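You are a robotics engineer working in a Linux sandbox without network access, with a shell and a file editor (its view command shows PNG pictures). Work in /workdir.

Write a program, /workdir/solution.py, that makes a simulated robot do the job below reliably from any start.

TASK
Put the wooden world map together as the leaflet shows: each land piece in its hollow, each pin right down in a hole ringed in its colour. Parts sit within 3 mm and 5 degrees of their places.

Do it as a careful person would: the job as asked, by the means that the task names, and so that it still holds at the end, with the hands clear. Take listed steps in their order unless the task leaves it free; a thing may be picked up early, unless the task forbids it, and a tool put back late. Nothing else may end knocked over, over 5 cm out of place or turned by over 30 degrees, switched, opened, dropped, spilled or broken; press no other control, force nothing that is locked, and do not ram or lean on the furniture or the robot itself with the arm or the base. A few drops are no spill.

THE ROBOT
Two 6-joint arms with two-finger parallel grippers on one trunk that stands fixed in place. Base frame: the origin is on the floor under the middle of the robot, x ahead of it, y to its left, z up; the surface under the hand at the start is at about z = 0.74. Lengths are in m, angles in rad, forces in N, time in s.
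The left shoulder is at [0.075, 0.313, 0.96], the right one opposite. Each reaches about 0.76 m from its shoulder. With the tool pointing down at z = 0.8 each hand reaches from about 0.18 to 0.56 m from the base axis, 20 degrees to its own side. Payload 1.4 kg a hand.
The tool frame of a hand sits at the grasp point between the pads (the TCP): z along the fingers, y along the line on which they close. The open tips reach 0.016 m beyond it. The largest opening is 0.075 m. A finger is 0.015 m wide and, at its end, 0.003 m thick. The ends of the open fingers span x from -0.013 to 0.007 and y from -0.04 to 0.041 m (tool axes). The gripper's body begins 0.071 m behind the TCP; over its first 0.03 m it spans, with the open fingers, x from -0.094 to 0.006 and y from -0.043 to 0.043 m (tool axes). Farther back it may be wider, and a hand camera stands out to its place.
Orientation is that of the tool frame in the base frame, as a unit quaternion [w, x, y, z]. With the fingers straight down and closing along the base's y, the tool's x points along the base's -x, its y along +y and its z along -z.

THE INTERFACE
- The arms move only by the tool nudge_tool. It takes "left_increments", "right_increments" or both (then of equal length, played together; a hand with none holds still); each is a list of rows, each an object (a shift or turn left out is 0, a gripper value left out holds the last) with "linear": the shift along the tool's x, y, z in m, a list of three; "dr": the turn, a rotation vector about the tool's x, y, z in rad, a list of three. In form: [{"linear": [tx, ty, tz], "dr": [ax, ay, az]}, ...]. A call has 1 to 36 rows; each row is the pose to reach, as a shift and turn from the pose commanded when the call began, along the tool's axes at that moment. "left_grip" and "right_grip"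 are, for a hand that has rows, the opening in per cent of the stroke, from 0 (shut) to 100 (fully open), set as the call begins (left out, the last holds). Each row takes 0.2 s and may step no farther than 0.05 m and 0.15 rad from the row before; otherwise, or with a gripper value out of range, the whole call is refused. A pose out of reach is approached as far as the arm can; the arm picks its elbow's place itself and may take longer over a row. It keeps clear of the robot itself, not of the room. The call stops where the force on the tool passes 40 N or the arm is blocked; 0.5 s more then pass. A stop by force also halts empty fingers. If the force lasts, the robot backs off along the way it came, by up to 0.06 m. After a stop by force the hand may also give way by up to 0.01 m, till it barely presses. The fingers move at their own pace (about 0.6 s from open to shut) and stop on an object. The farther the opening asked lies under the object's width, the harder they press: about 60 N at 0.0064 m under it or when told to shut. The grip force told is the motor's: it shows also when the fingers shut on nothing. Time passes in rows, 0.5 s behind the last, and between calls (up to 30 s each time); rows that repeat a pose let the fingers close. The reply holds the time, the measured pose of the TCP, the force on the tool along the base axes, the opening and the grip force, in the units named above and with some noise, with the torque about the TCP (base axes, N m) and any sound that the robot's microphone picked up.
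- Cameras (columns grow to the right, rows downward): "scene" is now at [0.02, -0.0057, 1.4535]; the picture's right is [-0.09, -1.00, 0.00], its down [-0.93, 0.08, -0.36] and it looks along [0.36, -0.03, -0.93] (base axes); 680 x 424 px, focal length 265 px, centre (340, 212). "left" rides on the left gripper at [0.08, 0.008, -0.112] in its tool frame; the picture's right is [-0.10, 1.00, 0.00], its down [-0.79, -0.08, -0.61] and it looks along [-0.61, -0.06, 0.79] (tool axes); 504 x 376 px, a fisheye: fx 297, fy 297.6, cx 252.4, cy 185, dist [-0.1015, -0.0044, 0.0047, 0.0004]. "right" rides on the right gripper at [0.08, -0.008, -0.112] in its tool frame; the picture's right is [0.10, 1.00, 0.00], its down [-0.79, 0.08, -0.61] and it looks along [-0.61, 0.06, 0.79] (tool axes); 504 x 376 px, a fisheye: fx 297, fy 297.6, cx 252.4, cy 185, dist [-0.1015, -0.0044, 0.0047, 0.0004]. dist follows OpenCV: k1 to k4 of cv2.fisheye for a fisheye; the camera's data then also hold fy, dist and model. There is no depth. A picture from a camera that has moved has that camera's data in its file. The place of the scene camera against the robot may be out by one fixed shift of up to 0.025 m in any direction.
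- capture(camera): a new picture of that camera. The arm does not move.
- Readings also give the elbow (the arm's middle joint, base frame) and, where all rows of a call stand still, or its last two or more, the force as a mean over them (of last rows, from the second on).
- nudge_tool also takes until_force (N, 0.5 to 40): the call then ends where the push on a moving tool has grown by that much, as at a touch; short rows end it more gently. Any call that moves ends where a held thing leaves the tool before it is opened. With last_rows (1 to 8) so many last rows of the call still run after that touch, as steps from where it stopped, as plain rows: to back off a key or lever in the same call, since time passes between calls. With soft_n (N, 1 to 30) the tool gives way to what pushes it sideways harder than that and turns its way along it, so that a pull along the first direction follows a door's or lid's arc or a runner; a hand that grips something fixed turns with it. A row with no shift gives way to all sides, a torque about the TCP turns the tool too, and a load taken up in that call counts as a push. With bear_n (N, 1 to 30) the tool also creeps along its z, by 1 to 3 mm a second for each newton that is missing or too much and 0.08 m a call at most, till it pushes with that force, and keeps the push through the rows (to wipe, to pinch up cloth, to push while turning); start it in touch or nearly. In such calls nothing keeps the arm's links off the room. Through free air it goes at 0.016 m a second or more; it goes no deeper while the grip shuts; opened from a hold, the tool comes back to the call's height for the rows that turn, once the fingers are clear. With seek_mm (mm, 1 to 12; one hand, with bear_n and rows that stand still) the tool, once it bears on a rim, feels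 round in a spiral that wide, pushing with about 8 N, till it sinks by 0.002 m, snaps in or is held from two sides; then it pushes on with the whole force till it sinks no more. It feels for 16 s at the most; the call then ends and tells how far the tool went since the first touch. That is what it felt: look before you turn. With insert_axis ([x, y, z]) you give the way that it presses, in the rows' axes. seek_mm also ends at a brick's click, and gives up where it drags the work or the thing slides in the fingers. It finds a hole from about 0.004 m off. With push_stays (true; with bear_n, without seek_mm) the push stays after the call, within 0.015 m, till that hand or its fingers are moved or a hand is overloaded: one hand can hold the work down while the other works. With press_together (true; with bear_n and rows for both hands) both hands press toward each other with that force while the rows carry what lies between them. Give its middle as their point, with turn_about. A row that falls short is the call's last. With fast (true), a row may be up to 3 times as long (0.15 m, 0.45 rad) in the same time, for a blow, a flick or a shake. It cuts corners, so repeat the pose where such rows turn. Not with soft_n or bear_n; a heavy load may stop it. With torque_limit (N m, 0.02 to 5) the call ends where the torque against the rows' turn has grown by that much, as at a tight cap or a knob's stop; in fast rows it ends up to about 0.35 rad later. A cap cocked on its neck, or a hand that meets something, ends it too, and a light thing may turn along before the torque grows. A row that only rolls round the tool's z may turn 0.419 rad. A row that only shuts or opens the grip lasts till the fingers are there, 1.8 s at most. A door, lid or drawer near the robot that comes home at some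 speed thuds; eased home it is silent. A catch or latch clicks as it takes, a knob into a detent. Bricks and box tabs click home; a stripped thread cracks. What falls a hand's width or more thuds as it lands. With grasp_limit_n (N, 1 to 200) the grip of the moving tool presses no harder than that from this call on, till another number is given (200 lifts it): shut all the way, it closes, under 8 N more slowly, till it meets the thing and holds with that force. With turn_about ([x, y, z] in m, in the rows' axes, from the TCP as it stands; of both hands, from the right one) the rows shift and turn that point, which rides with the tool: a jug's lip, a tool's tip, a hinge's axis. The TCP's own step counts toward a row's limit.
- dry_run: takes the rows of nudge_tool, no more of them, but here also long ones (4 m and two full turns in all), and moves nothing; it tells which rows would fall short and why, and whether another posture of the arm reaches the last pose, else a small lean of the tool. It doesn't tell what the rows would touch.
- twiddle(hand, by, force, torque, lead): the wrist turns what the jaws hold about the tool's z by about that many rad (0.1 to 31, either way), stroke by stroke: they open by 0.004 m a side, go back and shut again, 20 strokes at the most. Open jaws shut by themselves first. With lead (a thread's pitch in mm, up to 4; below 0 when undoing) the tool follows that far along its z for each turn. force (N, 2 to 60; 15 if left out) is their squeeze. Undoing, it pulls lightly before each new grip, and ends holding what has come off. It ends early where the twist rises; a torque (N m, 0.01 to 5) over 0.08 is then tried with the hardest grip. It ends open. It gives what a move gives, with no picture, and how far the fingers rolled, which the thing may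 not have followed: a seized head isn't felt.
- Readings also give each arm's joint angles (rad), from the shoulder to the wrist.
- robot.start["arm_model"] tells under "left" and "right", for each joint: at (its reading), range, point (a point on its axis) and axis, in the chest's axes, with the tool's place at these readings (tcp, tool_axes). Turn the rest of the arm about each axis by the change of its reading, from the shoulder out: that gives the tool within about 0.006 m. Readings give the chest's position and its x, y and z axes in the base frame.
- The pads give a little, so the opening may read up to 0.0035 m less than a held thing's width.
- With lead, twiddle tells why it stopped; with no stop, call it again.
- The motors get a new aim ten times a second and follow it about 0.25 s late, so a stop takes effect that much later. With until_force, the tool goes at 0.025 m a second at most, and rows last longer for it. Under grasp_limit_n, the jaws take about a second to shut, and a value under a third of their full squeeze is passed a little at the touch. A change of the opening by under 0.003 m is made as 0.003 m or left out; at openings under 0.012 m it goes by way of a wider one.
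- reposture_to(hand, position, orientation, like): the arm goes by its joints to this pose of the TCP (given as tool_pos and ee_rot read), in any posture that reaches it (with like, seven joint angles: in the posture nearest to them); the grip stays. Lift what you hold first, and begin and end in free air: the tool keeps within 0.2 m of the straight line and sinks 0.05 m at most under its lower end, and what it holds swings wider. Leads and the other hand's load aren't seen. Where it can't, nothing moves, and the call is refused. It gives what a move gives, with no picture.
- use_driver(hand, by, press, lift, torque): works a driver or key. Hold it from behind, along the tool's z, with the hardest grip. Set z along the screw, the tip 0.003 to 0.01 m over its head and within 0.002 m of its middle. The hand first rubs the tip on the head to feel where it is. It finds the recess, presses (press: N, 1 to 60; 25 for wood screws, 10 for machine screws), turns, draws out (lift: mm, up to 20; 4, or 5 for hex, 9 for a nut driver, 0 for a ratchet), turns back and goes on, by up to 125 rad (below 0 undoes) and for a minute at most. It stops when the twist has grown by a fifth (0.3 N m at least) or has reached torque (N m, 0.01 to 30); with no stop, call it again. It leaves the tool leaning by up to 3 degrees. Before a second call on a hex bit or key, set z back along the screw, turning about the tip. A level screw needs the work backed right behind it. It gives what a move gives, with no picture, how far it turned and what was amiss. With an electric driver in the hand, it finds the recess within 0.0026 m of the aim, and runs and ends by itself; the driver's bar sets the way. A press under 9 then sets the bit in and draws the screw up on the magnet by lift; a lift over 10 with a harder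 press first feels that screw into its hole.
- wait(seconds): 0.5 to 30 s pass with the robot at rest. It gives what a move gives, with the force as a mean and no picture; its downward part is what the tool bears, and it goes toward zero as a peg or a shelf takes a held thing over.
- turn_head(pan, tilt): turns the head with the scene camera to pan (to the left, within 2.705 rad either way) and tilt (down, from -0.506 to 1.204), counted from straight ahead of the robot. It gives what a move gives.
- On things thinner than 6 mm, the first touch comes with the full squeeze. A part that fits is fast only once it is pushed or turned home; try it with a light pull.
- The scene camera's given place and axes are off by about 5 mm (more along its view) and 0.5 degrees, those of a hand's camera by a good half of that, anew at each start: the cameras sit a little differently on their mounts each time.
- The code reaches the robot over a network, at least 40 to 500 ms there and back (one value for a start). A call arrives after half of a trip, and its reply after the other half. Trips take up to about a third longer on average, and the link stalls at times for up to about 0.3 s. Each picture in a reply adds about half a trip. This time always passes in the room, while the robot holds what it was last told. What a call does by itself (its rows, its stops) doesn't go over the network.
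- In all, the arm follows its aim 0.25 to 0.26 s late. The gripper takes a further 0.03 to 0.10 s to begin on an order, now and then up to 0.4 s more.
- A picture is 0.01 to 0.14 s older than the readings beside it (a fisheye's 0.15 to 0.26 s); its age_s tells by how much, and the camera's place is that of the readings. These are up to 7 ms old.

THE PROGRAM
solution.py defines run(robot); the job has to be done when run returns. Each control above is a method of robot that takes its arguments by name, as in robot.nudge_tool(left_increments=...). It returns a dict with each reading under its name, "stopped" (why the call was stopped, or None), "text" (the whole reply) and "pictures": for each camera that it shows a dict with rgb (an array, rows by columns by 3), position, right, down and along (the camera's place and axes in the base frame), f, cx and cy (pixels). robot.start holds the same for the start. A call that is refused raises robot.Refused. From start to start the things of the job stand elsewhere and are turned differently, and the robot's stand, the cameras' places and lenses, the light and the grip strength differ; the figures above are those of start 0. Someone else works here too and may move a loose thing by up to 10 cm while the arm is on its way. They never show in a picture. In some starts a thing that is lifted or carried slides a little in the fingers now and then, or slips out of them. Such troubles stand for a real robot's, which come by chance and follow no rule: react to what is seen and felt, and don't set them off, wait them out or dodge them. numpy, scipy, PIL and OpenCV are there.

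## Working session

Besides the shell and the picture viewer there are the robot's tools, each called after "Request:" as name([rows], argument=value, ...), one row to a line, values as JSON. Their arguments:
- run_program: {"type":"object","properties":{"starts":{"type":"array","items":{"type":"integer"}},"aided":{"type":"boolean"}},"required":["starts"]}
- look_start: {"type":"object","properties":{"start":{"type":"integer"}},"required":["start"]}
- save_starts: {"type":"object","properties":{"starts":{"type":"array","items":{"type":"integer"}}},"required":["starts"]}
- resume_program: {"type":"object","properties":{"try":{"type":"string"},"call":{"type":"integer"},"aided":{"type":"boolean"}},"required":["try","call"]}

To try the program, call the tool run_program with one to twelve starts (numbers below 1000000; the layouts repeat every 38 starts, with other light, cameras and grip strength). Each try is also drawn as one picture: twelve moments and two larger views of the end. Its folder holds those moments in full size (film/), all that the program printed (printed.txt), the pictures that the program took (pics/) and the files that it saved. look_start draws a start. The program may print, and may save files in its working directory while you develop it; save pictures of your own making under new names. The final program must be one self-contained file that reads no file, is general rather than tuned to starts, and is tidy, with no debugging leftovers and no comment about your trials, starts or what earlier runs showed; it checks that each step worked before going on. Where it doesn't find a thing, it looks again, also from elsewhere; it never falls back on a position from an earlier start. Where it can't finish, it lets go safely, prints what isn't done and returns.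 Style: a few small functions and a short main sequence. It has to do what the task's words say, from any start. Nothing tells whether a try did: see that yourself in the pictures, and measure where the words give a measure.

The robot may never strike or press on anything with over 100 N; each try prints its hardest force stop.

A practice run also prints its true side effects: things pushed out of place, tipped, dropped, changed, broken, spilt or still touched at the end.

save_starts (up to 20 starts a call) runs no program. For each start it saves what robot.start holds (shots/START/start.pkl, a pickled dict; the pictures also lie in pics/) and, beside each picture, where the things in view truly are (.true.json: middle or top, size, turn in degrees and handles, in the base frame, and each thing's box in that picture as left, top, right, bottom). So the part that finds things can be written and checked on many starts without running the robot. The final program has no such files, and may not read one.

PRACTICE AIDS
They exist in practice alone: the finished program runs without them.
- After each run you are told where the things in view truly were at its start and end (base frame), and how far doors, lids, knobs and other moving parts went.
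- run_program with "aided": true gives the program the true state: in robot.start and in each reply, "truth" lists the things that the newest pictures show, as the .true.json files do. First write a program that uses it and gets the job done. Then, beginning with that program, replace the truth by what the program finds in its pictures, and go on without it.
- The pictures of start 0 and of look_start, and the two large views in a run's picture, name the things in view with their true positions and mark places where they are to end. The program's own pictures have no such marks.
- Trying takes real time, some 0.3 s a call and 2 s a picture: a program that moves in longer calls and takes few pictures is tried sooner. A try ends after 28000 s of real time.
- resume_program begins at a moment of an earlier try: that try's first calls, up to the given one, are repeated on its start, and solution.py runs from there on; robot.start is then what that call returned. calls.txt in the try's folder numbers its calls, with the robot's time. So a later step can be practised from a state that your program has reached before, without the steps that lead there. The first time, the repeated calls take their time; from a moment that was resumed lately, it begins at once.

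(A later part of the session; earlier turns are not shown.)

```bash
cd /workdir && cat src/d_arm.py
```

```text
# ---------------------------------------------------------------- the arms

JOINT_LOW = np.array([-2.4, -1.2, 0.36, -1.5, -1.5, -2.03])
JOINT_HIGH = np.array([2.4, 2.0, 3.0, 1.51, 1.5, 2.03])
STIFFNESS, LONGEST_LEAD, LOW_LIFT = np.array([80, 80, 80, 10, 10, 10]), 0.21, 0.02
UPPER_ARM, FOREARM, ELBOW_SET = 0.264, np.hypot(0.245, 0.06), np.arctan2(0.06, 0.245)
HAND = FLIP @ shift(0.044, 0, 0.1663)


def forward(base, joints):
    """The tool's pose for the joints: waist, shoulder, elbow, wrist pitch, wrist side and roll."""
    waist, shoulder, elbow, pitch, side, roll = np.moveaxis(joints, -1, 0)
    return (base @ turn('z', waist) @ shift(0.02) @ turn('y', shoulder) @ shift(z=UPPER_ARM)
            @ turn('y', elbow - np.pi / 2) @ shift(0.245, 0, 0.06) @ turn('y', pitch - np.pi / 2) @ shift(z=-0.074)
            @ turn('x', side) @ turn('z', roll) @ HAND)


def backward(base, tool):
    """The joints for a pose of the tool; beyond its reach the arm is given as stretched."""
    wrist = inv(base) @ tool @ inv(HAND)
    waist = np.arctan2(wrist[..., 1, 3], wrist[..., 0, 3])
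    wrist = turn('z', -waist) @ wrist
    tilt = np.arctan2(wrist[..., 0, 2], wrist[..., 2, 2])
    out, up = wrist[..., 0, 3] - 0.02 + 0.074 * np.sin(tilt), wrist[..., 2, 3] + 0.074 * np.cos(tilt)
    bend = np.arccos(np.clip((out ** 2 + up ** 2 - UPPER_ARM ** 2 - FOREARM ** 2) / (2 * UPPER_ARM * FOREARM), -1, 1))
    shoulder = np.arctan2(out, up) - np.arctan2(FOREARM * np.sin(bend), UPPER_ARM + FOREARM * np.cos(bend))
    return np.stack([waist, shoulder, bend + ELBOW_SET, tilt + np.pi - shoulder - bend - ELBOW_SET,
                     -np.arcsin(np.clip(wrist[..., 1, 2], -1, 1)), np.arctan2(wrist[..., 1, 0], wrist[..., 1, 1])], -1)


def joint_error(joints, slack):
    """How far the true joints lie from their readings: six offsets, and four that grow with the arm's weight."""
    _, shoulder, elbow, pitch, side, _ = np.moveaxis(joints, -1, 0)
    hand = np.sin(shoulder + elbow + pitch)
    forearm = np.sin(shoulder + elbow - ELBOW_SET) + 0.4 * hand
    weight = [0 * hand, 0.8 * np.sin(shoulder) + 0.5 * forearm, forearm, hand * np.cos(side), -np.sin(side), 0 * hand]
    return slack[:6] + np.stack(weight, -1) * [0, *slack[6:10], 0]


class Arm:
    """One arm with its gripper and camera. Joints are as the motors read them; tool poses are the true ones."""

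    def __init__(self, robot, name, side):
        self.robot, self.name, self.side, self.base = robot, name, side, shift(*ARM_FOOT * [1, side, 1])
        self.slack = np.zeros(10)
        self.take(robot.start)
        self.aim = self.joints
        self.mount = inv(forward(self.base, self.joints)) @ View(robot.start['pictures'][name]).pose
        self.grey = None

    def take(self, reply):
        pose = shift(*reply[self.name + '_tool_pos'])
        pose[:3, :3] = Rotation.from_quat(np.roll(reply[self.name + '_ee_rot'], -1)).as_matrix()
        self.joints, self.opening, self.time = backward(self.base, pose), reply[self.name + '_width'], reply['time_s']

    def tool_at(self, joints):
        return forward(self.base, joints + joint_error(joints, self.slack))

    def joints_for(self, tool):
        true = backward(self.base, tool)
        return true - joint_error(true - joint_error(true, self.slack), self.slack)

    @property
    def tool(self):
        return self.tool_at(self.joints)

    pose = tool

    def play(self, path, opening=None):
        """Runs through a list of joint aims, one to a row, as far as they are in reach."""
        options = {} if opening is None else {self.name + '_grip': float(np.clip(100 * opening / STROKE, 0, 100))}
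        path = np.clip(np.reshape(path, (-1, 6)), JOINT_LOW - 0.02, JOINT_HIGH + 0.02)
        while len(path):
            rows = to_twist(inv(forward(self.base, self.aim)) @ forward(self.base, path[:36]))
            count = np.argmax(np.append(norm(rows[:, 3:]) > 2.5, True))
            options[self.name + '_increments'] = [dict(linear=row[:3].tolist(), dr=row[3:].tolist()) for row in rows[:count]]
            try:
                reply = self.robot.nudge_tool(**options)
            except self.robot.Refused as refusal:
                raise Setback('a move of the %s arm was refused: %s' % (self.name, refusal))
            self.take(reply)
            short = re.search(r'out of reach.*?row (\d+)', reply['text'])
            self.aim, path = (path[int(short[1]) - 1], []) if short else (path[count - 1], path[count:])
            if short: note('SHORT', short[0])
            if reply['stopped']:
                self.aim = self.joints
                raise Setback('the %s arm stopped: %s' % (self.name, reply['stopped']))

    def between(self, start, goal, step):
        """Joint aims from start to goal that move the tool by no more than a step each."""
        poses = forward(self.base, np.linspace(start, goal, 21))
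        twists = to_twist(inv(poses[:-1]) @ poses[1:])
        count = int(20 * max(norm(twists[:, :3]).max() / step, norm(twists[:, 3:]).max() / 0.13)) + 1
        return np.linspace(start, goal, count + 1)[1:]

    def go(self, goals, step, opening=None):
        path = [self.aim]
        for goal in goals:
            path += [*self.between(path[-1], goal, step), goal]
        self.play(path[1:], opening)

    def follow(self, corners, step, opening=None):
        """Goes through free air, where the arm must end near its aim; if not, the robot's command differs from it."""
        for way in (corners, corners[-1:]):
            self.go(way, step, opening)
            if norm(to_twist(inv(self.tool) @ self.tool_at(corners[-1])) * [1, 1, 1, 0.35, 0.35, 0.35]) < 0.011:
                return
            note('RESYNC', to_twist(inv(self.tool) @ self.tool_at(corners[-1])) * 1000)
            self.aim = self.joints

    def reach(self, tool, within):
        """Moves straight to a pose and corrects for the soft joints until the readings are near enough."""
        goal = self.joints_for(tool)
        self.go([goal], 0.012)
        for _ in range(3):
            if norm((self.tool[:3, 3] - tool[:3, 3]) * [1, 1, 0.7]) > within:
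                self.play([goal + np.clip(self.aim - goal + 0.7 * (goal - self.joints), -0.025, 0.025)] * 2)

    def rise(self, height, aside=(0, 0)):
        low = min(height / 2, LOW_LIFT)
        way = np.array([[0, 0, 0.4 * low], [0, 0, low], [*aside, low], [*aside, height]])
        self.follow(self.joints_for(shift(*way.T) @ self.tool), 0.01)

    def touch_down(self, tool):
        """Goes down past a pose, step by step, until the hand or its load stands on something; then eases off."""
        for depth in (0.005, 0.01, 0.015):
            self.go([self.joints_for(shift(z=-depth) @ tool)], 0.007)
            if (self.tool - tool)[2, 3] + depth > 0.005:
                break
        self.play([self.joints] * 2)

    def lead(self, point, forces):
        """How far each soft joint has to be aimed beyond its place to exert each of the forces at a point."""
        levers = (apply(self.tool_at(self.joints + 1e-4 * np.eye(6)) @ inv(self.tool), point[None])[:, 0] - point) / 1e-4
        beyond = np.array(forces) @ levers.T / STIFFNESS
        return beyond * LONGEST_LEAD / max(norm(beyond @ levers).max(), LONGEST_LEAD)

    def push(self, point, way, forces):
        """Moves down a short way, exerts the forces in turn and eases off again, all in one go."""
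        down = self.joints_for(shift(z=-way) @ self.tool)
        corners = [self.aim, down, *down + self.lead(point, forces), down]
        steps = [0.008, 0.012] + [0.03] * len(forces)
        with contextlib.suppress(Setback):
            self.play(np.vstack([self.between(*leg) for leg in zip(corners, corners[1:], steps)]))
        note('PUSHED', (self.aim - self.joints) * 1000, REC.last[self.name + '_ft_force'], len(REC.log[-1][1][self.name + '_increments']))
        with contextlib.suppress(Setback):
            self.go([self.joints], 0.02)

    def grip(self, opening):
        self.play([self.aim] * 4, opening)

    def look(self):
        view = View(self.robot.capture(camera=self.name)['pictures'][self.name], self.tool @ self.mount)
        view.cover_hand(self.tool, self.opening)
        view.grey = self.grey
        return view

    def find_mount(self, rgb):
        """Learns from the fingers' outlines in a picture where the camera truly sits on the hand."""
        view = View(dict(self.robot.start['pictures'][self.name], rgb=rgb), self.mount)
        fits = [view.fit(lambda eye: finger_edges(self.opening), shift(x, y, -0.7 * x), [0.01] * 3 + [0.004] * 3, (8, 6, 4, 3, 2))
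                for x, y in itertools.product((0, -0.005, 0.005), repeat=2)]
        tool, share = max(fits, key=lambda fit: fit[1])
        note('mount', self.name, share, to_twist(tool) * 1000)
        if share > 0.7:
            self.mount = inv(tool) @ self.mount
```

```bash
cd /workdir && cat src/g_job.py
```

```text
# ---------------------------------------------------------------- handling the parts

def sight(work, arm, part, tool):
    """Looks at a part again; gives the tool's pose for the grasp, moved along. A pin gets lined up by the fingers."""
    before = part.pose
    if not work.refresh(arm.look(), part) or norm(misfit(part, before)[:, :2]).max() > 0.025:
        raise Setback('the %s is no longer where it was' % part.name)
    moved = part.pose @ inv(before) @ tool
    return shift(*(moved - tool)[:3, 3]) @ tool if isinstance(part, Pin) else moved


def descend(arm, tool, within):
    arm.reach(tool, within)
    note('at', to_twist(inv(tool) @ arm.tool) * 1000, force(arm))
    if norm(arm.tool[:3, 3] - tool[:3, 3]) > within + 0.003:
        raise Setback("the fingers of the %s hand don't get down" % arm.name)


def shut_on(arm, part, width):
    arm.grip(0)
    note('width %.1f %.1f' % (width * 1000, arm.opening * 1000))
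    if not (2 * HEAD_RADIUS if isinstance(part, Pin) else width) - 0.005 < arm.opening < width + 0.003:
        arm.grip(open_width(width))
        raise Setback('the fingers missed the %s' % part.name)


def grasp(work, arm, part, tool, width):
    """Shuts the fingers on a part, guided by the hand's camera."""
    tool = sight(work, arm, part, tool)
    descend(arm, shift(z=0.022) @ tool, 0.0045)
    descend(arm, sight(work, arm, part, tool), 0.0013)
    shut_on(arm, part, width)
    work.refresh(arm.look(), part)


def grasp_lying(work, arm, pin, tool, width):
    """Shuts the fingers on a lying pin. They first feel for the ground, whose height tells how far off the pin lies."""
    hold = inv(pin.pose) @ tool
    tool = sight(work, arm, pin, tool)
    arm.touch_down(tool)
    felt = shift(z=(arm.tool - tool)[2, 3] + 0.0014)
    note('felt %.1f' % (felt[2, 3] * 1000))
    pin.put(felt @ pin.pose)
    arm.rise(HOVER)
    tool = sight(work, arm, pin, felt @ tool)
    descend(arm, shift(z=0.018) @ tool, 0.0045)
    descend(arm, tool, 0.0013)
    shut_on(arm, pin, width)
    pin.put(shift(*(tool - arm.tool)[:3, 3]) @ arm.tool @ inv(hold))


def pose_for(work, arm, part, place):
    """The part's pose in a place, relative to that, which suits the way it is held."""
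    holds, heights = (inv(part.offset)[None], np.array([arm.opening])), height_map(work.things(but=arm))
    for leeway in (0, 0.002, 0.004):
        tools, costs = grasp_costs(arm, heights, part, place.pose, holds, leeway)
        if np.isfinite(costs[0]):
            return inv(place.pose) @ tools[0] @ part.offset
    raise Setback("the %s can't be put into the %s as it is held" % (part.name, place.name))


def compare(work, arm, part, place):
    """Measures the held part and its place in one picture; tells whether the place is still there."""
    view = arm.look()
    seen = work.refresh(view, part) or isinstance(part, Pin) or work.refresh(view, part, [0.006] * 3 + [0.2] * 3)
    if arm.opening < 0.005 or not seen:
        raise Setback('the %s has slipped in the fingers' % part.name)
    return work.refresh(view, place)


def hover(work, arm, part, place):
    """Brings the held part over its place; gives the pose that it is to have in there."""
    for _ in range(3):
        seat = pose_for(work, arm, part, place)
        work.travel(arm, shift(z=place.depth + 0.02) @ place.pose @ seat @ inv(part.offset))
        if compare(work, arm, part, place):
            return seat
        if not (work.confirm if place in work.holes else work.locate)(place.within):
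            break
    raise Setback('the %s is not to be seen' % place.name)


def lower(arm, part, target, heights, force=0.0):
    """Takes the held part to each height above a target in turn, then bears straight down on it with a light force."""
    aims = arm.joints_for(shift(z=heights) @ target @ inv(part.offset))
    arm.go([*aims, aims[-1] + arm.lead(part.pose[:3, 3], [0, 0, -force])], 0.004)


def measure(work, arm, part, place, seat):
    """How far the held part is from its seat, along the base's axes."""
    if not compare(work, arm, part, place):
        raise Setback('the %s is not to be seen' % place.name)
    note('INSERT', part.name, misfit(part, place.pose @ seat).mean(0) * 1000, to_twist(inv(place.pose @ seat) @ part.pose)[3:] * 1000, force(arm), truth(part))
    return misfit(part, place.pose @ seat).mean(0)


def land_piece(work, arm, piece, hollow, seat, target, attempt):
    """Sets a piece down at a target; gives how far it is off its seat if it has landed on the rim, else None."""
    lower(arm, piece, target, (hollow.depth + 0.008, hollow.depth - 0.001, -0.008))
    off = measure(work, arm, piece, hollow, seat)
    ray = (piece.pose - arm.tool @ arm.mount)[:3, 3]
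    return None if norm(apparent(off[None], ray))[0] < 0.002 and off[2] < hollow.depth - 0.0012 else off


def land_pin(work, arm, pin, hole, seat, target, attempt):
    """Sets a pin's point down at a target and pushes it in; gives how far it is off its seat if it missed, else None."""
    lower(arm, pin, target, hole.depth + np.array([0.008, -0.001, -0.005]), force=5)
    off = measure(work, arm, pin, hole, seat)
    if hole.colour is None:
        if off[2] < hole.depth / 2:
            return None
    elif off[2] < hole.depth + min(0.0006 * attempt - 0.0024, 0) and norm(off[:2]) < 0.006:
        arm.push(pin.pose[:3, 3], off[2], [[0, 0, -PIN_PUSH]] * 5)
        before, off = off, measure(work, arm, pin, hole, seat)
        if off[2] < max(before[2] - 0.002, 0.7 * hole.depth) and norm(off[:2]) < 0.008:
            return None
    if norm(off[:2]) < 0.004:
        return off
    arm.rise(max(hole.depth - off[2], 0) + 0.01)
    lower(arm, pin, target, hole.depth + np.array([0.01, 0.003]))
    return measure(work, arm, pin, hole, seat)


def insert(work, arm, part, place, seat):
    """Lowers the held part into its place. After a landing on the rim it is lifted and aimed anew, ever farther aside."""
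    target = place.pose @ seat
    lower(arm, part, target, [place.depth + 0.003])
    off = measure(work, arm, part, place, seat)
    for attempt in range(14):
        aside = 0.14 * place.depth * np.sqrt(max(attempt - 1, 0)) * circle(13)[0][5 * attempt % 13]
        yaw = heading(inv(place.pose @ seat) @ part.pose)
        target = shift(*0.8 * (aside - off[:2])) @ target @ turn('z', -0.8 * yaw)
        off = (land_pin if isinstance(part, Pin) else land_piece)(work, arm, part, place, seat, target, attempt)
        if off is None:
            return
    raise Setback("the %s doesn't go into the %s" % (part.name, place.name))


def let_go(arm, part, place=None):
    part.put(part.pose, place)
    arm.play([arm.joints] * 2)
    arm.grip(open_width(arm.opening))
    arm.rise(HOVER)


def carry(work, part, goal):
    """Takes a part one leg toward its goal. A pin that a leaning hand has pushed in may stand askew, so it is pressed."""
    heights = height_map(thing for thing in work.things() if thing is not part)
    arm, tool, width, place = first_leg(work.arms, heights, part, part.holds, goal, lambda: work.stops(part, goal.pose[:3, 3]))
    work.travel(arm, shift(z=HOVER) @ tool, open_width(width))
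    (grasp_lying if isinstance(part, Pin) and part.within is None else grasp)(work, arm, part, tool, width)
    part.put(part.pose, arm)
    work.lift(arm, 0.04)
    seat = hover(work, arm, part, place)
    if place.depth:
        insert(work, arm, part, place, seat)
    else:
        arm.touch_down(place.pose @ seat @ inv(part.offset))
    let_go(arm, part, place if place.depth else None)
    if place in work.holes and slant(arm.tool) > 0.55:
        press_home(work, part)


def press_home(work, pin):
    """Presses on a pin's head with the shut fingertips, rocking them a little so that it settles upright."""
    pin.put(settled(pin), pin.within)
    heights = height_map(work.things(but=pin))
    arm, tool, *_ = first_leg(work.arms, heights, pin, columns(ways_to_press()), pin.within)
    work.travel(arm, shift(z=0.03) @ tool, 0.0)
    before = pin.pose
    if work.refresh(arm.look(), pin.within):
        arm.reach(shift(*(pin.pose - before)[:3, 3] + [0, 0, 0.004]) @ tool, 0.0013)
        rocking = 7 * np.array([[0, 0], *circle(5)[0], [1, 0], [0, 0]])
        arm.push(pin.pose[:3, 3] + [0, 0, HEAD_LENGTH], 0.007 + pin.offset[2, 3], at_height(rocking, -PIN_PUSH))
        arm.rise(0.03)


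def advance(work, part, goal):
    """Does the next thing that brings a part nearer to its goal, and looks whether it worked."""
    if part.within is goal:
        press_home(work, part)
    else:
        carry(work, part, goal)
    if part.within is not None and not work.confirm(part):
        raise Setback("the %s doesn't sit right" % part.name)


def put_aside(work, arm, part):
    """Sets a part down, as it is held, on a free spot of the table in easy reach."""
    spots = work.free_spots(part, np.array([0.4, 0.4 * arm.side]), 0.04)
    down = shift(*spots.T, TABLE - apply(part.pose, part.cloud)[:, 2].min())[:, None]
    tools = (down @ turn('z', [0, 0.8, -0.8, 1.6, -1.6]) @ shift(*-part.pose[:2, 3]) @ arm.tool).reshape(-1, 4, 4)
    tools = tools[np.isfinite(posture_cost(arm, tools))]
    tools = tools[clearance(height_map(work.things(but=arm)), tools, hand_cloud(open_width(arm.opening))) > -0.006]
    if not len(tools):
        raise Setback('there is no room to put the %s down' % part.name)
    work.travel(arm, shift(z=0.04) @ tools[0])
    arm.touch_down(tools[0])
    let_go(arm, part)


def free_hands(work):
    """After a setback: lifts the hands clear, and puts down what they still hold."""
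    for arm in list(work.unparked):
        part = work.part_in(arm)
        if part is None:
            arm.grip(arm.opening + 0.006)
        work.lift(arm, max(TABLE + 0.1 - arm.tool[2, 3], 0))
        if part is not None and arm.opening > 0.005:
            put_aside(work, arm, part)
        elif part is not None:
            part.put(levelled(part.pose, TABLE + part.thick) @ part.under_top)


def bring(work, part, goal):
    """Takes a part to its goal. After a setback it is looked for and taken up anew, maybe with another hold."""
    troubled = False
    for _ in range(8):
        try:
            if troubled or any(work.part_in(arm) for arm in work.arms):
                free_hands(work)
            if troubled and goal in work.holes and goal.is_in(work.board):
                work.confirm(goal.within)
            if work.time_is_up() or not goal.is_in(work.board):
                return
            if (troubled or part.within is None) and not work.locate(part):
                return
            if not sits_in(part, goal):
                advance(work, part, goal)
            if sits_in(part, goal):
                return
            troubled = False
        except Setback as setback:
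            note('SETBACK', setback)
            part.holds[2] += work.chance.uniform(0, 0.7, len(part.holds[2]))
            troubled = True
    if isinstance(part, Pin) and part.within is None:
        part.put(None)


# ---------------------------------------------------------------- the job

def get_bearings(work):
    for pan in (0, 0.3, -0.3):
        try:
            work.survey(pan)
            work.calibrate()
            work.survey()
            work.locate(work.holder)
            for pin in work.pins:
                if pin.pose is None:
                    work.locate(pin)
            return True
        except Setback as setback:
            print('Looking again:', setback)
    return False


def place_pieces(work):
    for piece in work.pieces:
        if piece.within is not piece.hollow:
            bring(work, piece, piece.hollow)
    return all(piece.within is piece.hollow for piece in work.pieces)


def place_pins(work):
    """Fills the holes farthest from the holder first, while no pins stand in the way of the leaning hand."""
    holes = [hole for hole in work.holes if hole.is_in(work.board)]
    source = work.board if work.holder.pose is None else work.holder
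    done = []
    for hole in sorted(holes, key=lambda hole: -norm(hole.pose[:2, 3] - source.pose[:2, 3])):
        pins = [pin for pin in work.pins if pin.colour == hole.colour and pin.within not in done]
        pin = min(pins, key=lambda pin: (pin.within is not hole, pin.within in work.holes, pin.pose is None))
        if work.part_in(hole) in (None, pin) and not sits_in(pin, hole):
            bring(work, pin, hole)
        if not hole.is_in(work.board):
            return
        done.append(hole)


def inspect(work):
    """Looks at every piece and its pins once more; what doesn't sit right counts as loose again."""
    for piece in work.pieces:
        if piece.within is piece.hollow:
            parts = [piece] + [pin for pin in work.pins if pin.is_in(piece)]
            for view in work.views_of(piece.pose[:3, 3], 1, SIDE_LOOK):
                parts = [part for part in parts if not work.check(view, part)]
                work.count_pins(view, piece)
            for part in parts:
                if part.is_in(work.board):
                    work.confirm(part)


def undone(work):
    loose = [piece.name for piece in work.pieces if piece.within is not piece.hollow]
    return loose + ['the %s pin of %s' % (hole.colour, hole.within.name) for hole in work.holes
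                    if not any(sits_in(pin, hole) for pin in work.pins)]


def run(robot):
    work = Workplace(robot)
    for attempt in range(4 if get_bearings(work) else 0):
        with contextlib.suppress(Setback):
            if place_pieces(work) or attempt:
                place_pins(work)
            free_hands(work)
            inspect(work)
            if not undone(work):
                break
    with contextlib.suppress(Setback):
        work.park()
    print('Not done: ' + ', '.join(undone(work)) if undone(work) else 'The map is complete.')
```

```bash
cd /workdir && cat src/e_plan.py
```

```text
# ---------------------------------------------------------------- planning

MAP_CELL, MAP_CORNER, MAP_SHAPE = 0.002, np.array([-0.4, -1.1]), (750, 1100)
HOVER = 0.055
LEANS = (0.0, 0.15, 0.3, 0.45, 0.6, 0.75, 0.87, -0.2, -0.4)
SIDE_LOOK = (0.45, 0.6, 0.75)


def hand_cloud(opening):
    """Points on the hand in the tool frame, each with the gap that it should keep."""
    plate = along(np.array([[0.007, -0.071], [0.007, TIP], [-PAD_HALF, TIP - 0.001], [-0.088, -0.071]]), 0.007, 0, False)[0]
    plate = np.vstack([plate, [[0.007, TIP], [-PAD_HALF, TIP - 0.001]]])
    thickness = np.interp(-plate[:, 1], [-TIP, 0.011, 0.06], [0.003, 0.0075, 0.028])
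    parts = [np.column_stack([plate[:, 0], side * (opening / 2 + out * thickness), plate[:, 1]])
             for side in (1, -1) for out in (0, 1)]
    parts.append(np.mgrid[-0.102:0.011:0.028, -0.06:0.061:0.03, -0.1:-0.07:0.028].reshape(3, -1).T)
    parts.append(np.mgrid[0.068:0.1:0.015, -0.022:0.023:0.022, -0.13:-0.097:0.016].reshape(3, -1).T)
    parts += [at_height(0.04 * circle(8)[0] - [0.044, 0], z) for z in (-0.13, -0.18, -0.24)]
    points = np.vstack(parts)
    return points, 0.035 * np.maximum(norm(points[:, ::2] - [0, TIP]) - 0.01, 0)


def height_map(things):
    heights = np.full(MAP_SHAPE, TABLE, np.float32)
    for thing in things:
        points = apply(thing.pose, thing.cloud)
        np.maximum.at(heights, map_cells(points), points[:, 2])
    return cv2.dilate(heights, np.ones((3, 3)))


def map_cells(points):
    cells = np.clip(((points[..., :2] - MAP_CORNER) / MAP_CELL + 0.5).astype(int), 0, np.array(MAP_SHAPE) - 1)
    return cells[..., 0], cells[..., 1]


def gaps_under(heights, tools, cloud):
    """How far each point of a cloud is above what is under it. The robot's base plate overhangs the table."""
    points = apply(tools, cloud[0])
    x, y, z = points[..., 0], abs(points[..., 1]), points[..., 2]
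    at_plate = (x < BASE_PLATE[2, 0]) & (y < BASE_PLATE[2, 1]) & (z > PLATE_UNDERSIDE)
    at_foot = (x - ARM_FOOT[0]) ** 2 + (y - ARM_FOOT[1]) ** 2 < 0.08 ** 2
    robot = np.where(at_foot, ARM_FOOT[2] + 0.06, at_plate * (PLATE_TOP + 0.04))
    return z - cloud[1] - np.maximum(heights[map_cells(points)], robot)


def clearance(heights, tools, cloud):
    return gaps_under(heights, tools, cloud).min(-1)


def slant(tools):
    return np.arccos(np.clip(-tools[..., 2, 2], -1, 1))


def posture_cost(arm, tools, spare=0.04):
    """Small for easy postures, infinite for those that leave a joint less than the given angle to spare."""
    joints = arm.joints_for(tools)
    room = np.minimum(joints - JOINT_LOW, JOINT_HIGH - joints)
    cost = slant(tools) + abs(joints) @ [0, 0, 0, 0, 0.2, 0.1] + 2 * np.maximum(0.25 - room, 0).sum(-1)
    return np.where(room.min(-1) > spare, cost, np.inf)


def hold_from_above(point, lean, bite):
    """The tool's pose with its pads centred on a point of a part's top and reaching down past it by the bite."""
    attitude = pointing_down(0, lean)
    pad = filled(np.array([[PAD_HALF, TIP], [-PAD_HALF, TIP], [-0.025, -0.004], [PAD_HALF, -0.004]]), 0.001)
    pad = apply(attitude, np.insert(pad, 1, 0, axis=1))
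    top = pad[:, 2].min() + bite
    return shift(*(point - [*pad[pad[:, 2] < top, :2].mean(0), top])) @ attitude


def pinches(outline):
    """For each direction, where the outline has two facing sides to take it by: place, direction, width and cost."""
    border, middle = along(outline, 0.0005, 0)[0], filled(outline).mean(0)
    for direction in np.radians(np.arange(0, 360, 6)):
        axes = turn('z', direction)[:2, :2]
        x, y = ((border - middle) @ axes).T
        found = []
        for offset in np.arange(-0.016, 0.0161, 0.002):
            strips = [y[abs(x - offset - s) < 0.003] for s in (-0.0055, 0, 0.0055)]
            if all(len(strip) for strip in strips):
                high, low = np.array([[strip.max(), strip.min()] for strip in strips]).T
                slopes = np.array([high[2] - high[0], low[2] - low[0]]) / 0.011
                cost = abs(slopes).max() + 0.5 * abs(slopes[0] - slopes[1]) + 15 * abs(offset)
                cost += 50 * (np.ptp(high) + np.ptp(low))
                found.append((cost, high.max() - low.min(), offset, (high.max() + low.min()) / 2))
        cost, width, *place = min([entry for entry in found if entry[1] < 0.062], default=(np.inf, 0))
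        if cost < 1.4:
            yield middle + axes @ place, direction, width, cost


def ways_to_hold_pin():
    """From above, from the side at various angles to its axis, and end to end while it lies."""
    top, lying = np.array([0, 0, HEAD_LENGTH]), shift(z=(HEAD_LENGTH - SHAFT_LENGTH) / 2) @ turn('y', np.pi / 2)
    yield from ((hold_from_above(top, lean, 0.011), 2 * HEAD_RADIUS, 0.0) for lean in LEANS if lean < 0.7)
    for angle in np.radians(np.outer((1, -1), (40, 45, 50, 60, 75, 90, 105, 120, 130))).ravel():
        bite = (0.0046 - PAD_HALF * abs(np.cos(angle))) / abs(np.sin(angle))
        yield shift(z=0.0085) @ pointing_down(0, angle) @ shift(z=bite - TIP), 2 * HEAD_RADIUS, 0.2
    for way, aside, lean in itertools.product((1, -1), (0.003, 0, -0.003, -0.005, -0.007, -0.009), LEANS):
        hold = turn('z', way * np.pi / 2) @ hold_from_above(np.array([aside, 0, HEAD_RADIUS]), lean, 0.0106)
        yield lying @ hold, HEAD_LENGTH + SHAFT_LENGTH, 2 + 100 * abs(aside)


def ways_to_hold_piece(piece):
    """By its knob if it has one, else by two of its sides."""
    if piece.knob is None:
        top, bite, pinched = piece.thick, 0.007, pinches(piece.outline)
    else:
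        top, bite = piece.thick + KNOB_HEIGHT, 0.013
        pinched = [(piece.knob, direction, 2 * KNOB_RADIUS, 0.0) for direction in np.radians(np.arange(0, 360, 10))]
    holds = [hold_from_above(np.array([0, 0, top]), lean, bite) for lean in LEANS]
    for (place, direction, width, cost), hold in itertools.product(pinched, holds):
        yield shift(*place) @ turn('z', direction) @ hold, width, cost


def ways_to_press():
    """With a corner of the shut fingertips on a pin's head; best leaning back, which aims the push away from the base."""
    top = np.array([0, 0, HEAD_LENGTH])
    return [(hold_from_above(top, lean, 0.0006), 0.0, 0.15 * (lean > 0)) for lean in LEANS if lean]


def columns(holds):
    """The tool's poses in the part's frame, the widths between the pads, and what speaks against each."""
    return [np.array(column) for column in zip(*holds)]


def alike_poses(part, pose):
    """The poses that are as good as the given one: a pin may be turned about its axis."""
    if not isinstance(part, Pin):
        return pose[None]
    if pose[2, 2] > 0.7:
        return pose @ turn('z', np.radians(np.arange(0, 360, 10)))
    return pose @ turn('z', np.arctan2(pose[2, 1], pose[2, 0]) + np.array([0, np.pi]))


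def open_width(width):
    return np.minimum(width + 0.013, STROKE)


def grasp_costs(arm, heights, part, pose, holds, leeway=0.0):
    """For each hold, the cheapest tool pose at a place that is in reach and clear, and its cost."""
    tools = alike_poses(part, pose) @ holds[0][:, None]
    costs = np.maximum(*(posture_cost(arm, shift(z=z) @ tools, 0.04 - 14 * leeway) for z in (0, HOVER)))
    openings = np.ceil(open_width(holds[1]) / 0.002) * 0.002
    for opening in np.unique(openings):
        chosen = np.isfinite(costs) & (openings == opening)[:, None]
        gaps = clearance(heights, tools[chosen], hand_cloud(opening))
        costs[chosen] += np.where(gaps > -leeway, 0, np.inf)
    best = np.arange(len(costs)), costs.argmin(1)
    return tools[best], costs[best]


def first_leg(arms, heights, part, holds, goal, stops=list, leeway=0.0):
    """Plans the part's way to its goal, if need be by way of stops where it is put down and taken anew.

    Gives the arm, the tool's pose for the grasp, the width held and the place to go to. The hold chosen counts as a
    little worse from then on, so that a second try differs from the first.
    """
    widths, own = (np.tile(column, len(arms)) for column in holds[1:])

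    def costs_at(pose):
        return map(np.concatenate, zip(*(grasp_costs(arm, heights, part, pose, holds, leeway) for arm in arms)))

    (tools, start), (last_tools, end) = costs_at(part.pose), costs_at(goal.pose)
    places, costs, onward = [goal], (end + 15 * np.maximum(slant(last_tools) - 0.65, 0))[None], np.zeros(1)
    if (start + own + costs).min() > 1.8 and np.isfinite(start).any():
        places += stops()
        costs = np.array([costs[0], *(list(costs_at(place.pose))[1] for place in places[1:])])
        onward = np.append(0, np.full(len(costs) - 1, np.inf))
        for _ in range(4):
            onward[1:] = 1.2 + (costs[1:] + own + (costs + onward[:, None]).min(0)).min(1)
    total = start + own + costs + onward[:, None]
    if np.isfinite(total).any():
        stop, k = np.unravel_index(total.argmin(), total.shape)
        holds[2][k % len(holds[2])] += 0.5
        note('plan', part.name, arms[k * len(arms) // len(own)].name, 'to', places[stop].name, places[stop].pose[:2, 3], 'cost %.2f' % total.min(), 'hold', k % len(holds[0]), 'lean %.2f' % slant(tools[k]), 'leeway', leeway)
        return arms[k * len(arms) // len(own)], tools[k], widths[k], places[stop]
    if leeway:
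        raise Setback('no way to take the %s to its place' % part.name)
    return first_leg(arms, heights, part, holds, goal, stops, 0.002)


def way_out(arm, heights, height, cloud):
    """How far a load has to be drawn aside before it can rise by that height: out from under the base plate."""
    for reach in np.arange(0, 0.12, 0.01):
        asides = reach * circle(16)[0]
        ways = shift(*np.moveaxis(np.linspace(0, 1.2, 13)[:, None, None] * asides, -1, 0), LOW_LIFT) @ arm.tool
        ways = np.concatenate([ways, shift(z=height - LOW_LIFT) @ ways[8:]])
        gaps = np.where(np.isfinite(posture_cost(arm, ways, 0)), clearance(heights, ways, cloud), -1).min(0)
        if gaps.max() > 0:
            return asides[gaps.argmax()]
    return np.zeros(2)


def free_path(arm, heights, goal, cloud, margin):
    """Joint poses that lead to the goal, raised and drawn in only as far as obstacles ask for it."""
    ends = np.array([arm.tool_at(arm.aim), goal])
    avoidable = gaps_under(heights, ends, cloud).min(0) > -0.02
    cloud = [column[avoidable] for column in cloud]
    inward = arm.base[:2, 3] - ends[:, :2, 3]
    inward /= norm(inward)[:, None]
    wanted = min(margin, *clearance(heights, ends, cloud)) - 0.002
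    best = -np.inf, None
    for rise, draw in sorted(itertools.product((0, 0.015, 0.03, 0.06, 0.1, 0.16), (0, 0.05, 0.1, 0.16, -0.06)),
                             key=lambda way: way[0] + 1.5 * abs(way[1])):
        lift = np.maximum(ends[:, 2, 3].min() + rise - ends[:, 2, 3], 0)
        corners = np.clip(arm.joints_for(shift(*(draw * inward).T, lift) @ ends), JOINT_LOW, JOINT_HIGH)
        corners = [arm.aim, *corners, arm.joints_for(goal)]
        path = np.vstack([arm.between(a, b, 0.008) for a, b in zip(corners, corners[1:])])
        gap = clearance(heights, arm.tool_at(path), cloud).min()
        if gap > best[0]:
            best = gap, corners[1:]
        if gap > wanted:
            break
    return best[1] if best[0] > min(wanted, 0) else None


def viewpoints(arm, heights, targets, distances, swings, leans, margin):
    """Tool poses from which the hand's camera sees a target just ahead of the fingers, the easiest first."""
    poses = []
    for target, distance, swing, lean in itertools.product(targets, distances, swings, leans):
        attitude = pointing_down(np.arctan2(*(target[1::-1] - arm.base[1::-1, 3])) + swing, lean)
        poses.append(shift(*target) @ attitude @ shift(*(distance * np.array([0.37, 0, -0.93]) - arm.mount[:3, 3])))
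    poses = np.array(poses)
    costs = posture_cost(arm, poses)
    costs[clearance(heights, poses, hand_cloud(STROKE)) < margin] = np.inf
    return poses[np.argsort(costs)[:np.isfinite(costs).sum()]]
```

```bash
cd /workdir && cat src/f_work.py
```

```text
# ---------------------------------------------------------------- the workplace

class Workplace:
    """The two arms, and what is known of the things on the table."""

    def __init__(self, robot):
        self.robot = robot
        self.arms = [Arm(robot, 'left', 1), Arm(robot, 'right', -1)]
        self.board, self.holder, self.leaflet = Board(), Slab('pin holder', **HOLDER), Leaflet()
        self.pieces = self.board.pieces
        self.holes = [hole for piece in self.pieces for hole in piece.holes]
        self.pins = [Pin(hole.colour) for hole in self.holes]
        self.unparked, self.head_error, self.head_doubt, self.not_table = list(self.arms), np.eye(4), 0.0, None
        self.chance = np.random.default_rng(0)
        for part in self.pieces + self.pins:
            part.holds = columns(ways_to_hold_pin() if part in self.pins else ways_to_hold_piece(part))

    def things(self, but=False):
        """Everything whose pose is known, but for a thing and what is in it."""
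        things = [self.board, self.leaflet, self.holder, *self.pieces, *self.pins]
        return [thing for thing in things if thing.pose is not None and not thing.is_in(but)]

    def time_is_up(self):
        return max(arm.time for arm in self.arms) > TIME_ALLOWED

    def part_in(self, place):
        return next((part for part in self.pieces + self.pins if part.within is place), None)

    def found_loose(self, thing, pose):
        """Notes where a thing lies. The holder looks the same either way round, so it is taken to have turned least."""
        turned_round = thing is self.holder and thing.pose is not None and pose[:2, 0] @ thing.pose[:2, 0] < 0
        thing.put(pose @ turn('z', np.pi * turned_round))

    def free_spots(self, part, toward, room):
        """Spots of bare table with some room round a part, first those on its way toward a point."""
        taken = np.vstack([self.not_table, *(apply(thing.pose, thing.cloud[::7])[:, :2] for thing in self.things(but=part))])
        spots = np.mgrid[0.22:0.62:0.02, -0.6:0.61:0.02].reshape(2, -1).T
        spots = spots[KDTree(taken).query(spots)[0] > norm(part.cloud).max() + room]
        return spots[np.argsort(norm(spots - part.pose[:2, 3]) + 1.5 * norm(spots - toward[:2]))]

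    def stops(self, part, toward):
        """Places where a part can wait on its way: spots of bare table and, for a pin, free holes of the holder."""
        chosen = []
        for spot in self.free_spots(part, toward, 0.025):
            if len(chosen) < 20 and all(norm(spot - other) > 0.055 for other in chosen):
                chosen.append(spot)
        places = [Place('spot on the table', shift(*spot, TABLE + part.thick) @ turn('z', direction) @ part.under_top)
                  for spot in chosen for direction in np.radians(np.arange(0, 360, 45))]
        holes = self.holder.holes if isinstance(part, Pin) and self.holder.pose is not None else []
        return places + [hole for hole in holes if self.part_in(hole) is None]

    # ------------------------------------------------------------ moving about

    def bulk(self, arm, opening):
        """Points on a hand and on what it holds, each with the gap that it should keep."""
        points, gaps = hand_cloud(opening)
        load = [apply(inv(arm.tool) @ part.pose, part.cloud[::5]) for part in self.things() if part.is_in(arm)]
        points = np.vstack([points, *load])
        return points, np.pad(gaps, (0, len(points) - len(gaps)))

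    def lift(self, arm, height):
        arm.rise(height, way_out(arm, height_map(self.things(but=arm)), height, self.bulk(arm, arm.opening)))

    def travel(self, arm, goal, opening=None, margin=0.012):
        """Takes an arm to a pose clear of everything, with the other arm out of the way."""
        self.park(but=arm)
        self.unparked = [arm]
        cloud = self.bulk(arm, max(arm.opening, opening or 0))
        corners = free_path(arm, height_map(self.things(but=arm)), goal, cloud, margin)
        if corners is None:
            raise Setback('no free way for the %s arm' % arm.name)
        arm.follow(corners, 0.025 if self.part_in(arm) else 0.035, opening)

    def park(self, but=None):
        for arm in [arm for arm in self.unparked if arm is not but]:
            others, self.unparked = [other for other in self.unparked if other is not arm], []
            try:
                self.travel(arm, arm.tool_at(np.array([1.7 * arm.side, -0.15, 1.9, 1.3, 0, 0])), margin=0.04)
            except Setback:
                self.unparked = others + [arm]
                raise
            self.unparked = others

    def views_of(self, point, count, best_leans=LEANS):
        """Up to so many pictures of a point from a hand's camera, each from another side."""
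        arms = [arm for arm in self.arms if self.part_in(arm)] or self.arms
        arms = sorted(arms, key=lambda arm: norm(arm.base[:2, 3] - point[:2]))
        for leans, arm, swing in itertools.product((best_leans, LEANS), arms, (0, 1.2, -1.2, 0.6, -0.6)):
            poses = viewpoints(arm, height_map(self.things(but=arm)), [point], (0.22, 0.26, 0.3), [swing], leans, 0.035)
            if len(poses) and not self.time_is_up():
                self.travel(arm, poses[0], None if self.part_in(arm) else STROKE, margin=0.03)
                yield arm.look()
                count -= 1
                if not count:
                    return

    # ------------------------------------------------------------ getting the bearings

    def survey(self, pan=0.0):
        """Finds the board, the leaflet and the loose wooden parts roughly, in a picture from the head."""
        self.park()
        self.robot.turn_head(pan=pan, tilt=1.1)
        view = View(self.robot.capture(camera='scene')['pictures']['scene'])
        view.pose, view.grey = self.head_error @ view.pose, view.table_grey()
        seen = find_board(view, self.board, (0.4, 0), 0.3, np.radians(np.arange(0, 360, 4)), 0.01)
        if seen is None:
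            raise Setback('the board is not to be seen')
        if self.board.pose is None or norm(apply(seen, self.board.cloud) - apply(self.board.pose, self.board.cloud)).max() > self.head_doubt:
            self.board.put(levelled(seen))
        correction = self.board.pose @ inv(seen)
        view.pose, self.head_error, self.head_doubt = correction @ view.pose, correction @ self.head_error, 0.015
        self.leaflet.put(find_leaflet(view, self.board))
        plate = Thing('base plate', np.eye(4))
        plate.cloud = at_height(filled(BASE_PLATE, 0.003), PLATE_TOP)
        loose = [slab for slab in [*self.pieces, self.holder] if slab.within is None]
        for slab, pose in share_out(view, loose, [plate, self.board, self.leaflet]).items():
            self.found_loose(slab, pose)
        places, colours, _ = view.flatten((0.4, 0), (0.35, 0.8), TABLE, 0.01)
        grey = (norm(view.tints(colours)) < 0.1) & (abs(np.log(colours / view.grey + 0.01).mean(-1) + 0.2) < 0.5)
        covered = view.sample(cv2.dilate(view.hidden_by(self.things()), np.ones((5, 5))), view.project(places)) > 0
        self.not_table = places[~grey & ~covered][:, :2]
        note('survey', [(t.name[:5], t.pose[:2, 3].round(3).tolist()) for t in self.things()])
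        return view

    def calibrate(self):
        """Looks at the board from many postures, to learn its place and how far each arm is off its readings."""
        sightings = []
        for arm in self.arms:
            targets = apply(self.board.pose, np.array([[east, 0, BOARD_TOP] for east in (-0.13, 0, 0.13)]))
            poses = viewpoints(arm, height_map(self.things()), targets, (0.3, 0.23), (0, -0.7, 0.7, -1.4, 1.4),
                               (0.1, -0.15, 0.5), 0.045)
            joints, pictures, greys, visited = arm.joints_for(poses), [], [], [0]
            while len(visited) < 8:
                visited.append(norm((joints[:, None] - joints[visited]) * [1.5, 1.5, 1.5, 1.5, 1.5, 0.6]).min(1).argmax())
            for k in visited[:1] + sorted(visited[1:], key=lambda k: joints[k, 5]):
                self.travel(arm, poses[k], STROKE, margin=0.04)
                view = arm.look()
                pictures.append(view.rgb)
                greys.append(view.table_grey(self.things()))
                seen = find_board(view, self.board, self.board.pose[:2, 3], 0.07,
                                  heading(self.board.pose) + np.radians(np.arange(-9, 10, 3)), 0.08)
                if seen is not None:
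                    sightings.append((arm, arm.joints, inv(view.pose) @ seen))
                    self.explain(sightings)
            arm.find_mount(np.mean(pictures, 0))
            arm.grey = np.exp(np.log(greys).mean(0))
        self.head_doubt = 0.05
        enough = all(sum(sighting[0] is arm for sighting in sightings) >= 5 for arm in self.arms)
        if not enough or self.explain(sightings) > 3:
            raise Setback("the pictures of the board don't agree")

    def explain(self, sightings):
        """Fits the board's place and the arms' slack to the sightings; gives how much is left unexplained."""
        spread = np.tile([0.05] * 6 + [0.015] * 4, 2)
        start = np.concatenate([self.board.pose[:2, 3], [heading(self.board.pose)], *(arm.slack for arm in self.arms)])
        groups = [(arm, *map(np.array, zip(*(sighting[1:] for sighting in sightings if sighting[0] is arm))))
                  for arm in self.arms if any(sighting[0] is arm for sighting in sightings)]

        def misses(values):
            self.board.put(shift(*values[:2], TABLE) @ turn('z', values[2]))
            self.arms[0].slack, self.arms[1].slack = np.split(values[3:], 2)
            ahead = shift(0, -0.05, 0.2)
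            off = [to_twist(inv(ahead) @ seen @ inv(self.board.pose) @ arm.tool_at(joints) @ arm.mount @ ahead)
                   for arm, joints, seen in groups]
            return np.append(np.vstack(off) / ([0.001] * 3 + [0.005] * 3), values[3:] / spread)

        left = misses(least_squares(misses, start, loss='soft_l1', x_scale=0.01).x)
        if len(sightings) > 14: note('explain', np.sqrt(np.mean(left[:-len(spread)] ** 2)))
        return np.sqrt(np.mean(left[:-len(spread)] ** 2))

    # ------------------------------------------------------------ finding things with a hand's camera

    def refresh(self, view, thing, spread=None, least_share=0.55):
        """Corrects the pose of a thing, and first of what it is in, by a picture; tells whether it was there."""
        if not isinstance(thing, Thing):
            return True
        if not self.refresh(view, thing.within, least_share=0.25 if thing in self.pieces else least_share):
            return False
        if isinstance(thing, Place):
            return True
        pose, usual, spans = expectation(thing)
        if isinstance(thing, Pin):
            pose = find_pin(view, thing, pose, spread or usual, spans)
            seen = pose is not None
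            if not seen: note('  refresh', thing.name, 'UNSEEN')
        else:
            hide = [part for part in self.things() if part is not thing and (part in self.pins or part.within in self.arms)]
            pose, share = view.fit(thing.edges, pose, spread or usual, spans, hide, foot=thing.within is None)
            seen = share > least_share
            note('  refresh %s %.2f' % (thing.name, share), to_twist(inv(thing.pose) @ pose) * 1000, '' if seen else 'UNSEEN')
        if seen:
            thing.put(pose, thing.within)
        return seen

    def check(self, view, part):
        """Measures how a part sits in the place that it was put in; tells whether it is in there."""
        place, is_pin = part.within, isinstance(part, Pin)
        spread = [0.0003, 0.0003, 0.004, 0.005, 0.005, 0.005, 0.5] if is_pin else [0.002, 0.002, 0.003, 0.03, 0.03, 0.03, 0.2]
        for height in (0, 0.006) if is_pin else (0,):
            part.offset = shift(z=height)
            if self.refresh(view, part, spread):
                off = apparent(misfit(part, place.pose), (part.pose - view.pose)[:3, 3])
                note('CHECK', part.name, misfit(part, place.pose).mean(0) * 1000, 'app %.1f top %.1f' % (norm(off.mean(0)) * 1000, off[:, 2].max() * 1000), 'ang %.0f' % np.degrees(np.arccos(-(part.pose - view.pose)[2, 3] / norm((part.pose - view.pose)[:3, 3]))), truth(part))
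                if is_pin or norm(off.mean(0)) < 0.0021 and off[:, 2].max() < 0.0026:
                    part.offset[2, 3] *= is_pin
                    self.refresh(view, part)
                    part.put(settled(part), place)
                    return True
        part.offset = np.eye(4)
        return False

    def recognise(self, view, thing, point):
        """Searches a picture round a point for a thing, wherever and however it may lie there."""
        if thing is self.board:
            seen = find_board(view, thing, point[:2], 0.13, heading(thing.pose) + np.radians(np.arange(-45, 46, 3)), 0.02)
            if seen is not None:
                thing.put(seen)
            return seen is not None
        if isinstance(thing, Pin) and self.holder.pose is not None and norm(self.holder.pose[:2, 3] - point[:2]) < 0.08:
            if self.recognise(view, self.holder, point) and thing.within in self.holder.holes:
                return True
        others = [other for other in self.things(but=thing) if other is not self.leaflet]
        hide = [other for other in [*self.pins, *self.holes] if other.pose is not None and other is not thing]
        pose = find_loose(view, thing, point, height_map(others), hide if isinstance(thing, Pin) else ())
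        if pose is None:
            return False
        self.found_loose(thing, pose)
        if thing is self.holder:
            self.count_pins(view, thing)
        return True

    def count_pins(self, view, slab):
        """Notes which pin stands in which hole of the holder or of a piece."""
        for hole in slab.holes:
            known = self.part_in(hole)
            if view.sample(view.blind, view.project(apply(hole.pose, self.pins[0].cloud))[None]).mean() > 0.3:
                continue
            if known is not None and slab is self.holder and not view.shows_colour(known, hole.pose):
                known.put(None)
            for pin in self.pins:
                missing = pin.pose is None and hole.colour in (pin.colour, None)
                if missing and self.part_in(hole) is None and view.shows_colour(pin, hole.pose):
                    pin.put(hole.pose, hole)
        note('pins', [self.part_in(hole) and self.part_in(hole).colour for hole in slab.holes])

    def places_to_look(self, thing):
        """Where a thing was last, then where the head sees it, then all over the table; and how many looks each gets."""
        last = None if thing.pose is None else thing.pose[:3, 3]
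        if last is not None:
            yield last, 3
        if isinstance(thing, Pin):
            thing.put(None)
        for pan in (0, 0.5, -0.5):
            view = self.survey(pan)
            if isinstance(thing, Pin):
                found = view.matches(thing, (0.45, 0), (0.3, 0.7), TABLE, 8, self.things(but=thing))
                points = [pose[:3, 3] for score, pose in found if score > 0.1 and in_reach(pose)][:2]
                yield from ((point, 3) for point in points)
                if self.holder.pose is not None:
                    yield self.holder.pose[:3, 3], 2
            elif thing.pose is not None:
                yield thing.pose[:3, 3], 2
        sweep = at_height(np.mgrid[0.24:0.65:0.19, -0.63:0.64:0.18].reshape(2, -1).T, TABLE)
        for point in sweep if last is None else sorted(sweep, key=lambda point: norm(point - last)):
            yield point, 1

    def confirm(self, part):
        """Looks whether a part is still in its place, which may itself have been moved; if not, it counts as loose."""
        if any(self.check(view, part) for view in self.views_of(part.pose[:3, 3], 2, SIDE_LOOK)):
            return True
        self.locate(self.board if part.is_in(self.board) else part.within.within)
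        if part.pose is not None and any(self.check(view, part) for view in self.views_of(part.pose[:3, 3], 3, SIDE_LOOK)):
            return True
        part.put(part.pose)
        return False

    def locate(self, thing):
        """Finds a thing with a hand's camera; tells whether it did."""
        if isinstance(thing.within, Place) and self.confirm(thing):
            return True
        for point, looks in self.places_to_look(thing):
            if any(self.recognise(view, thing, point) for view in self.views_of(point, looks)):
                return True
        return False
```

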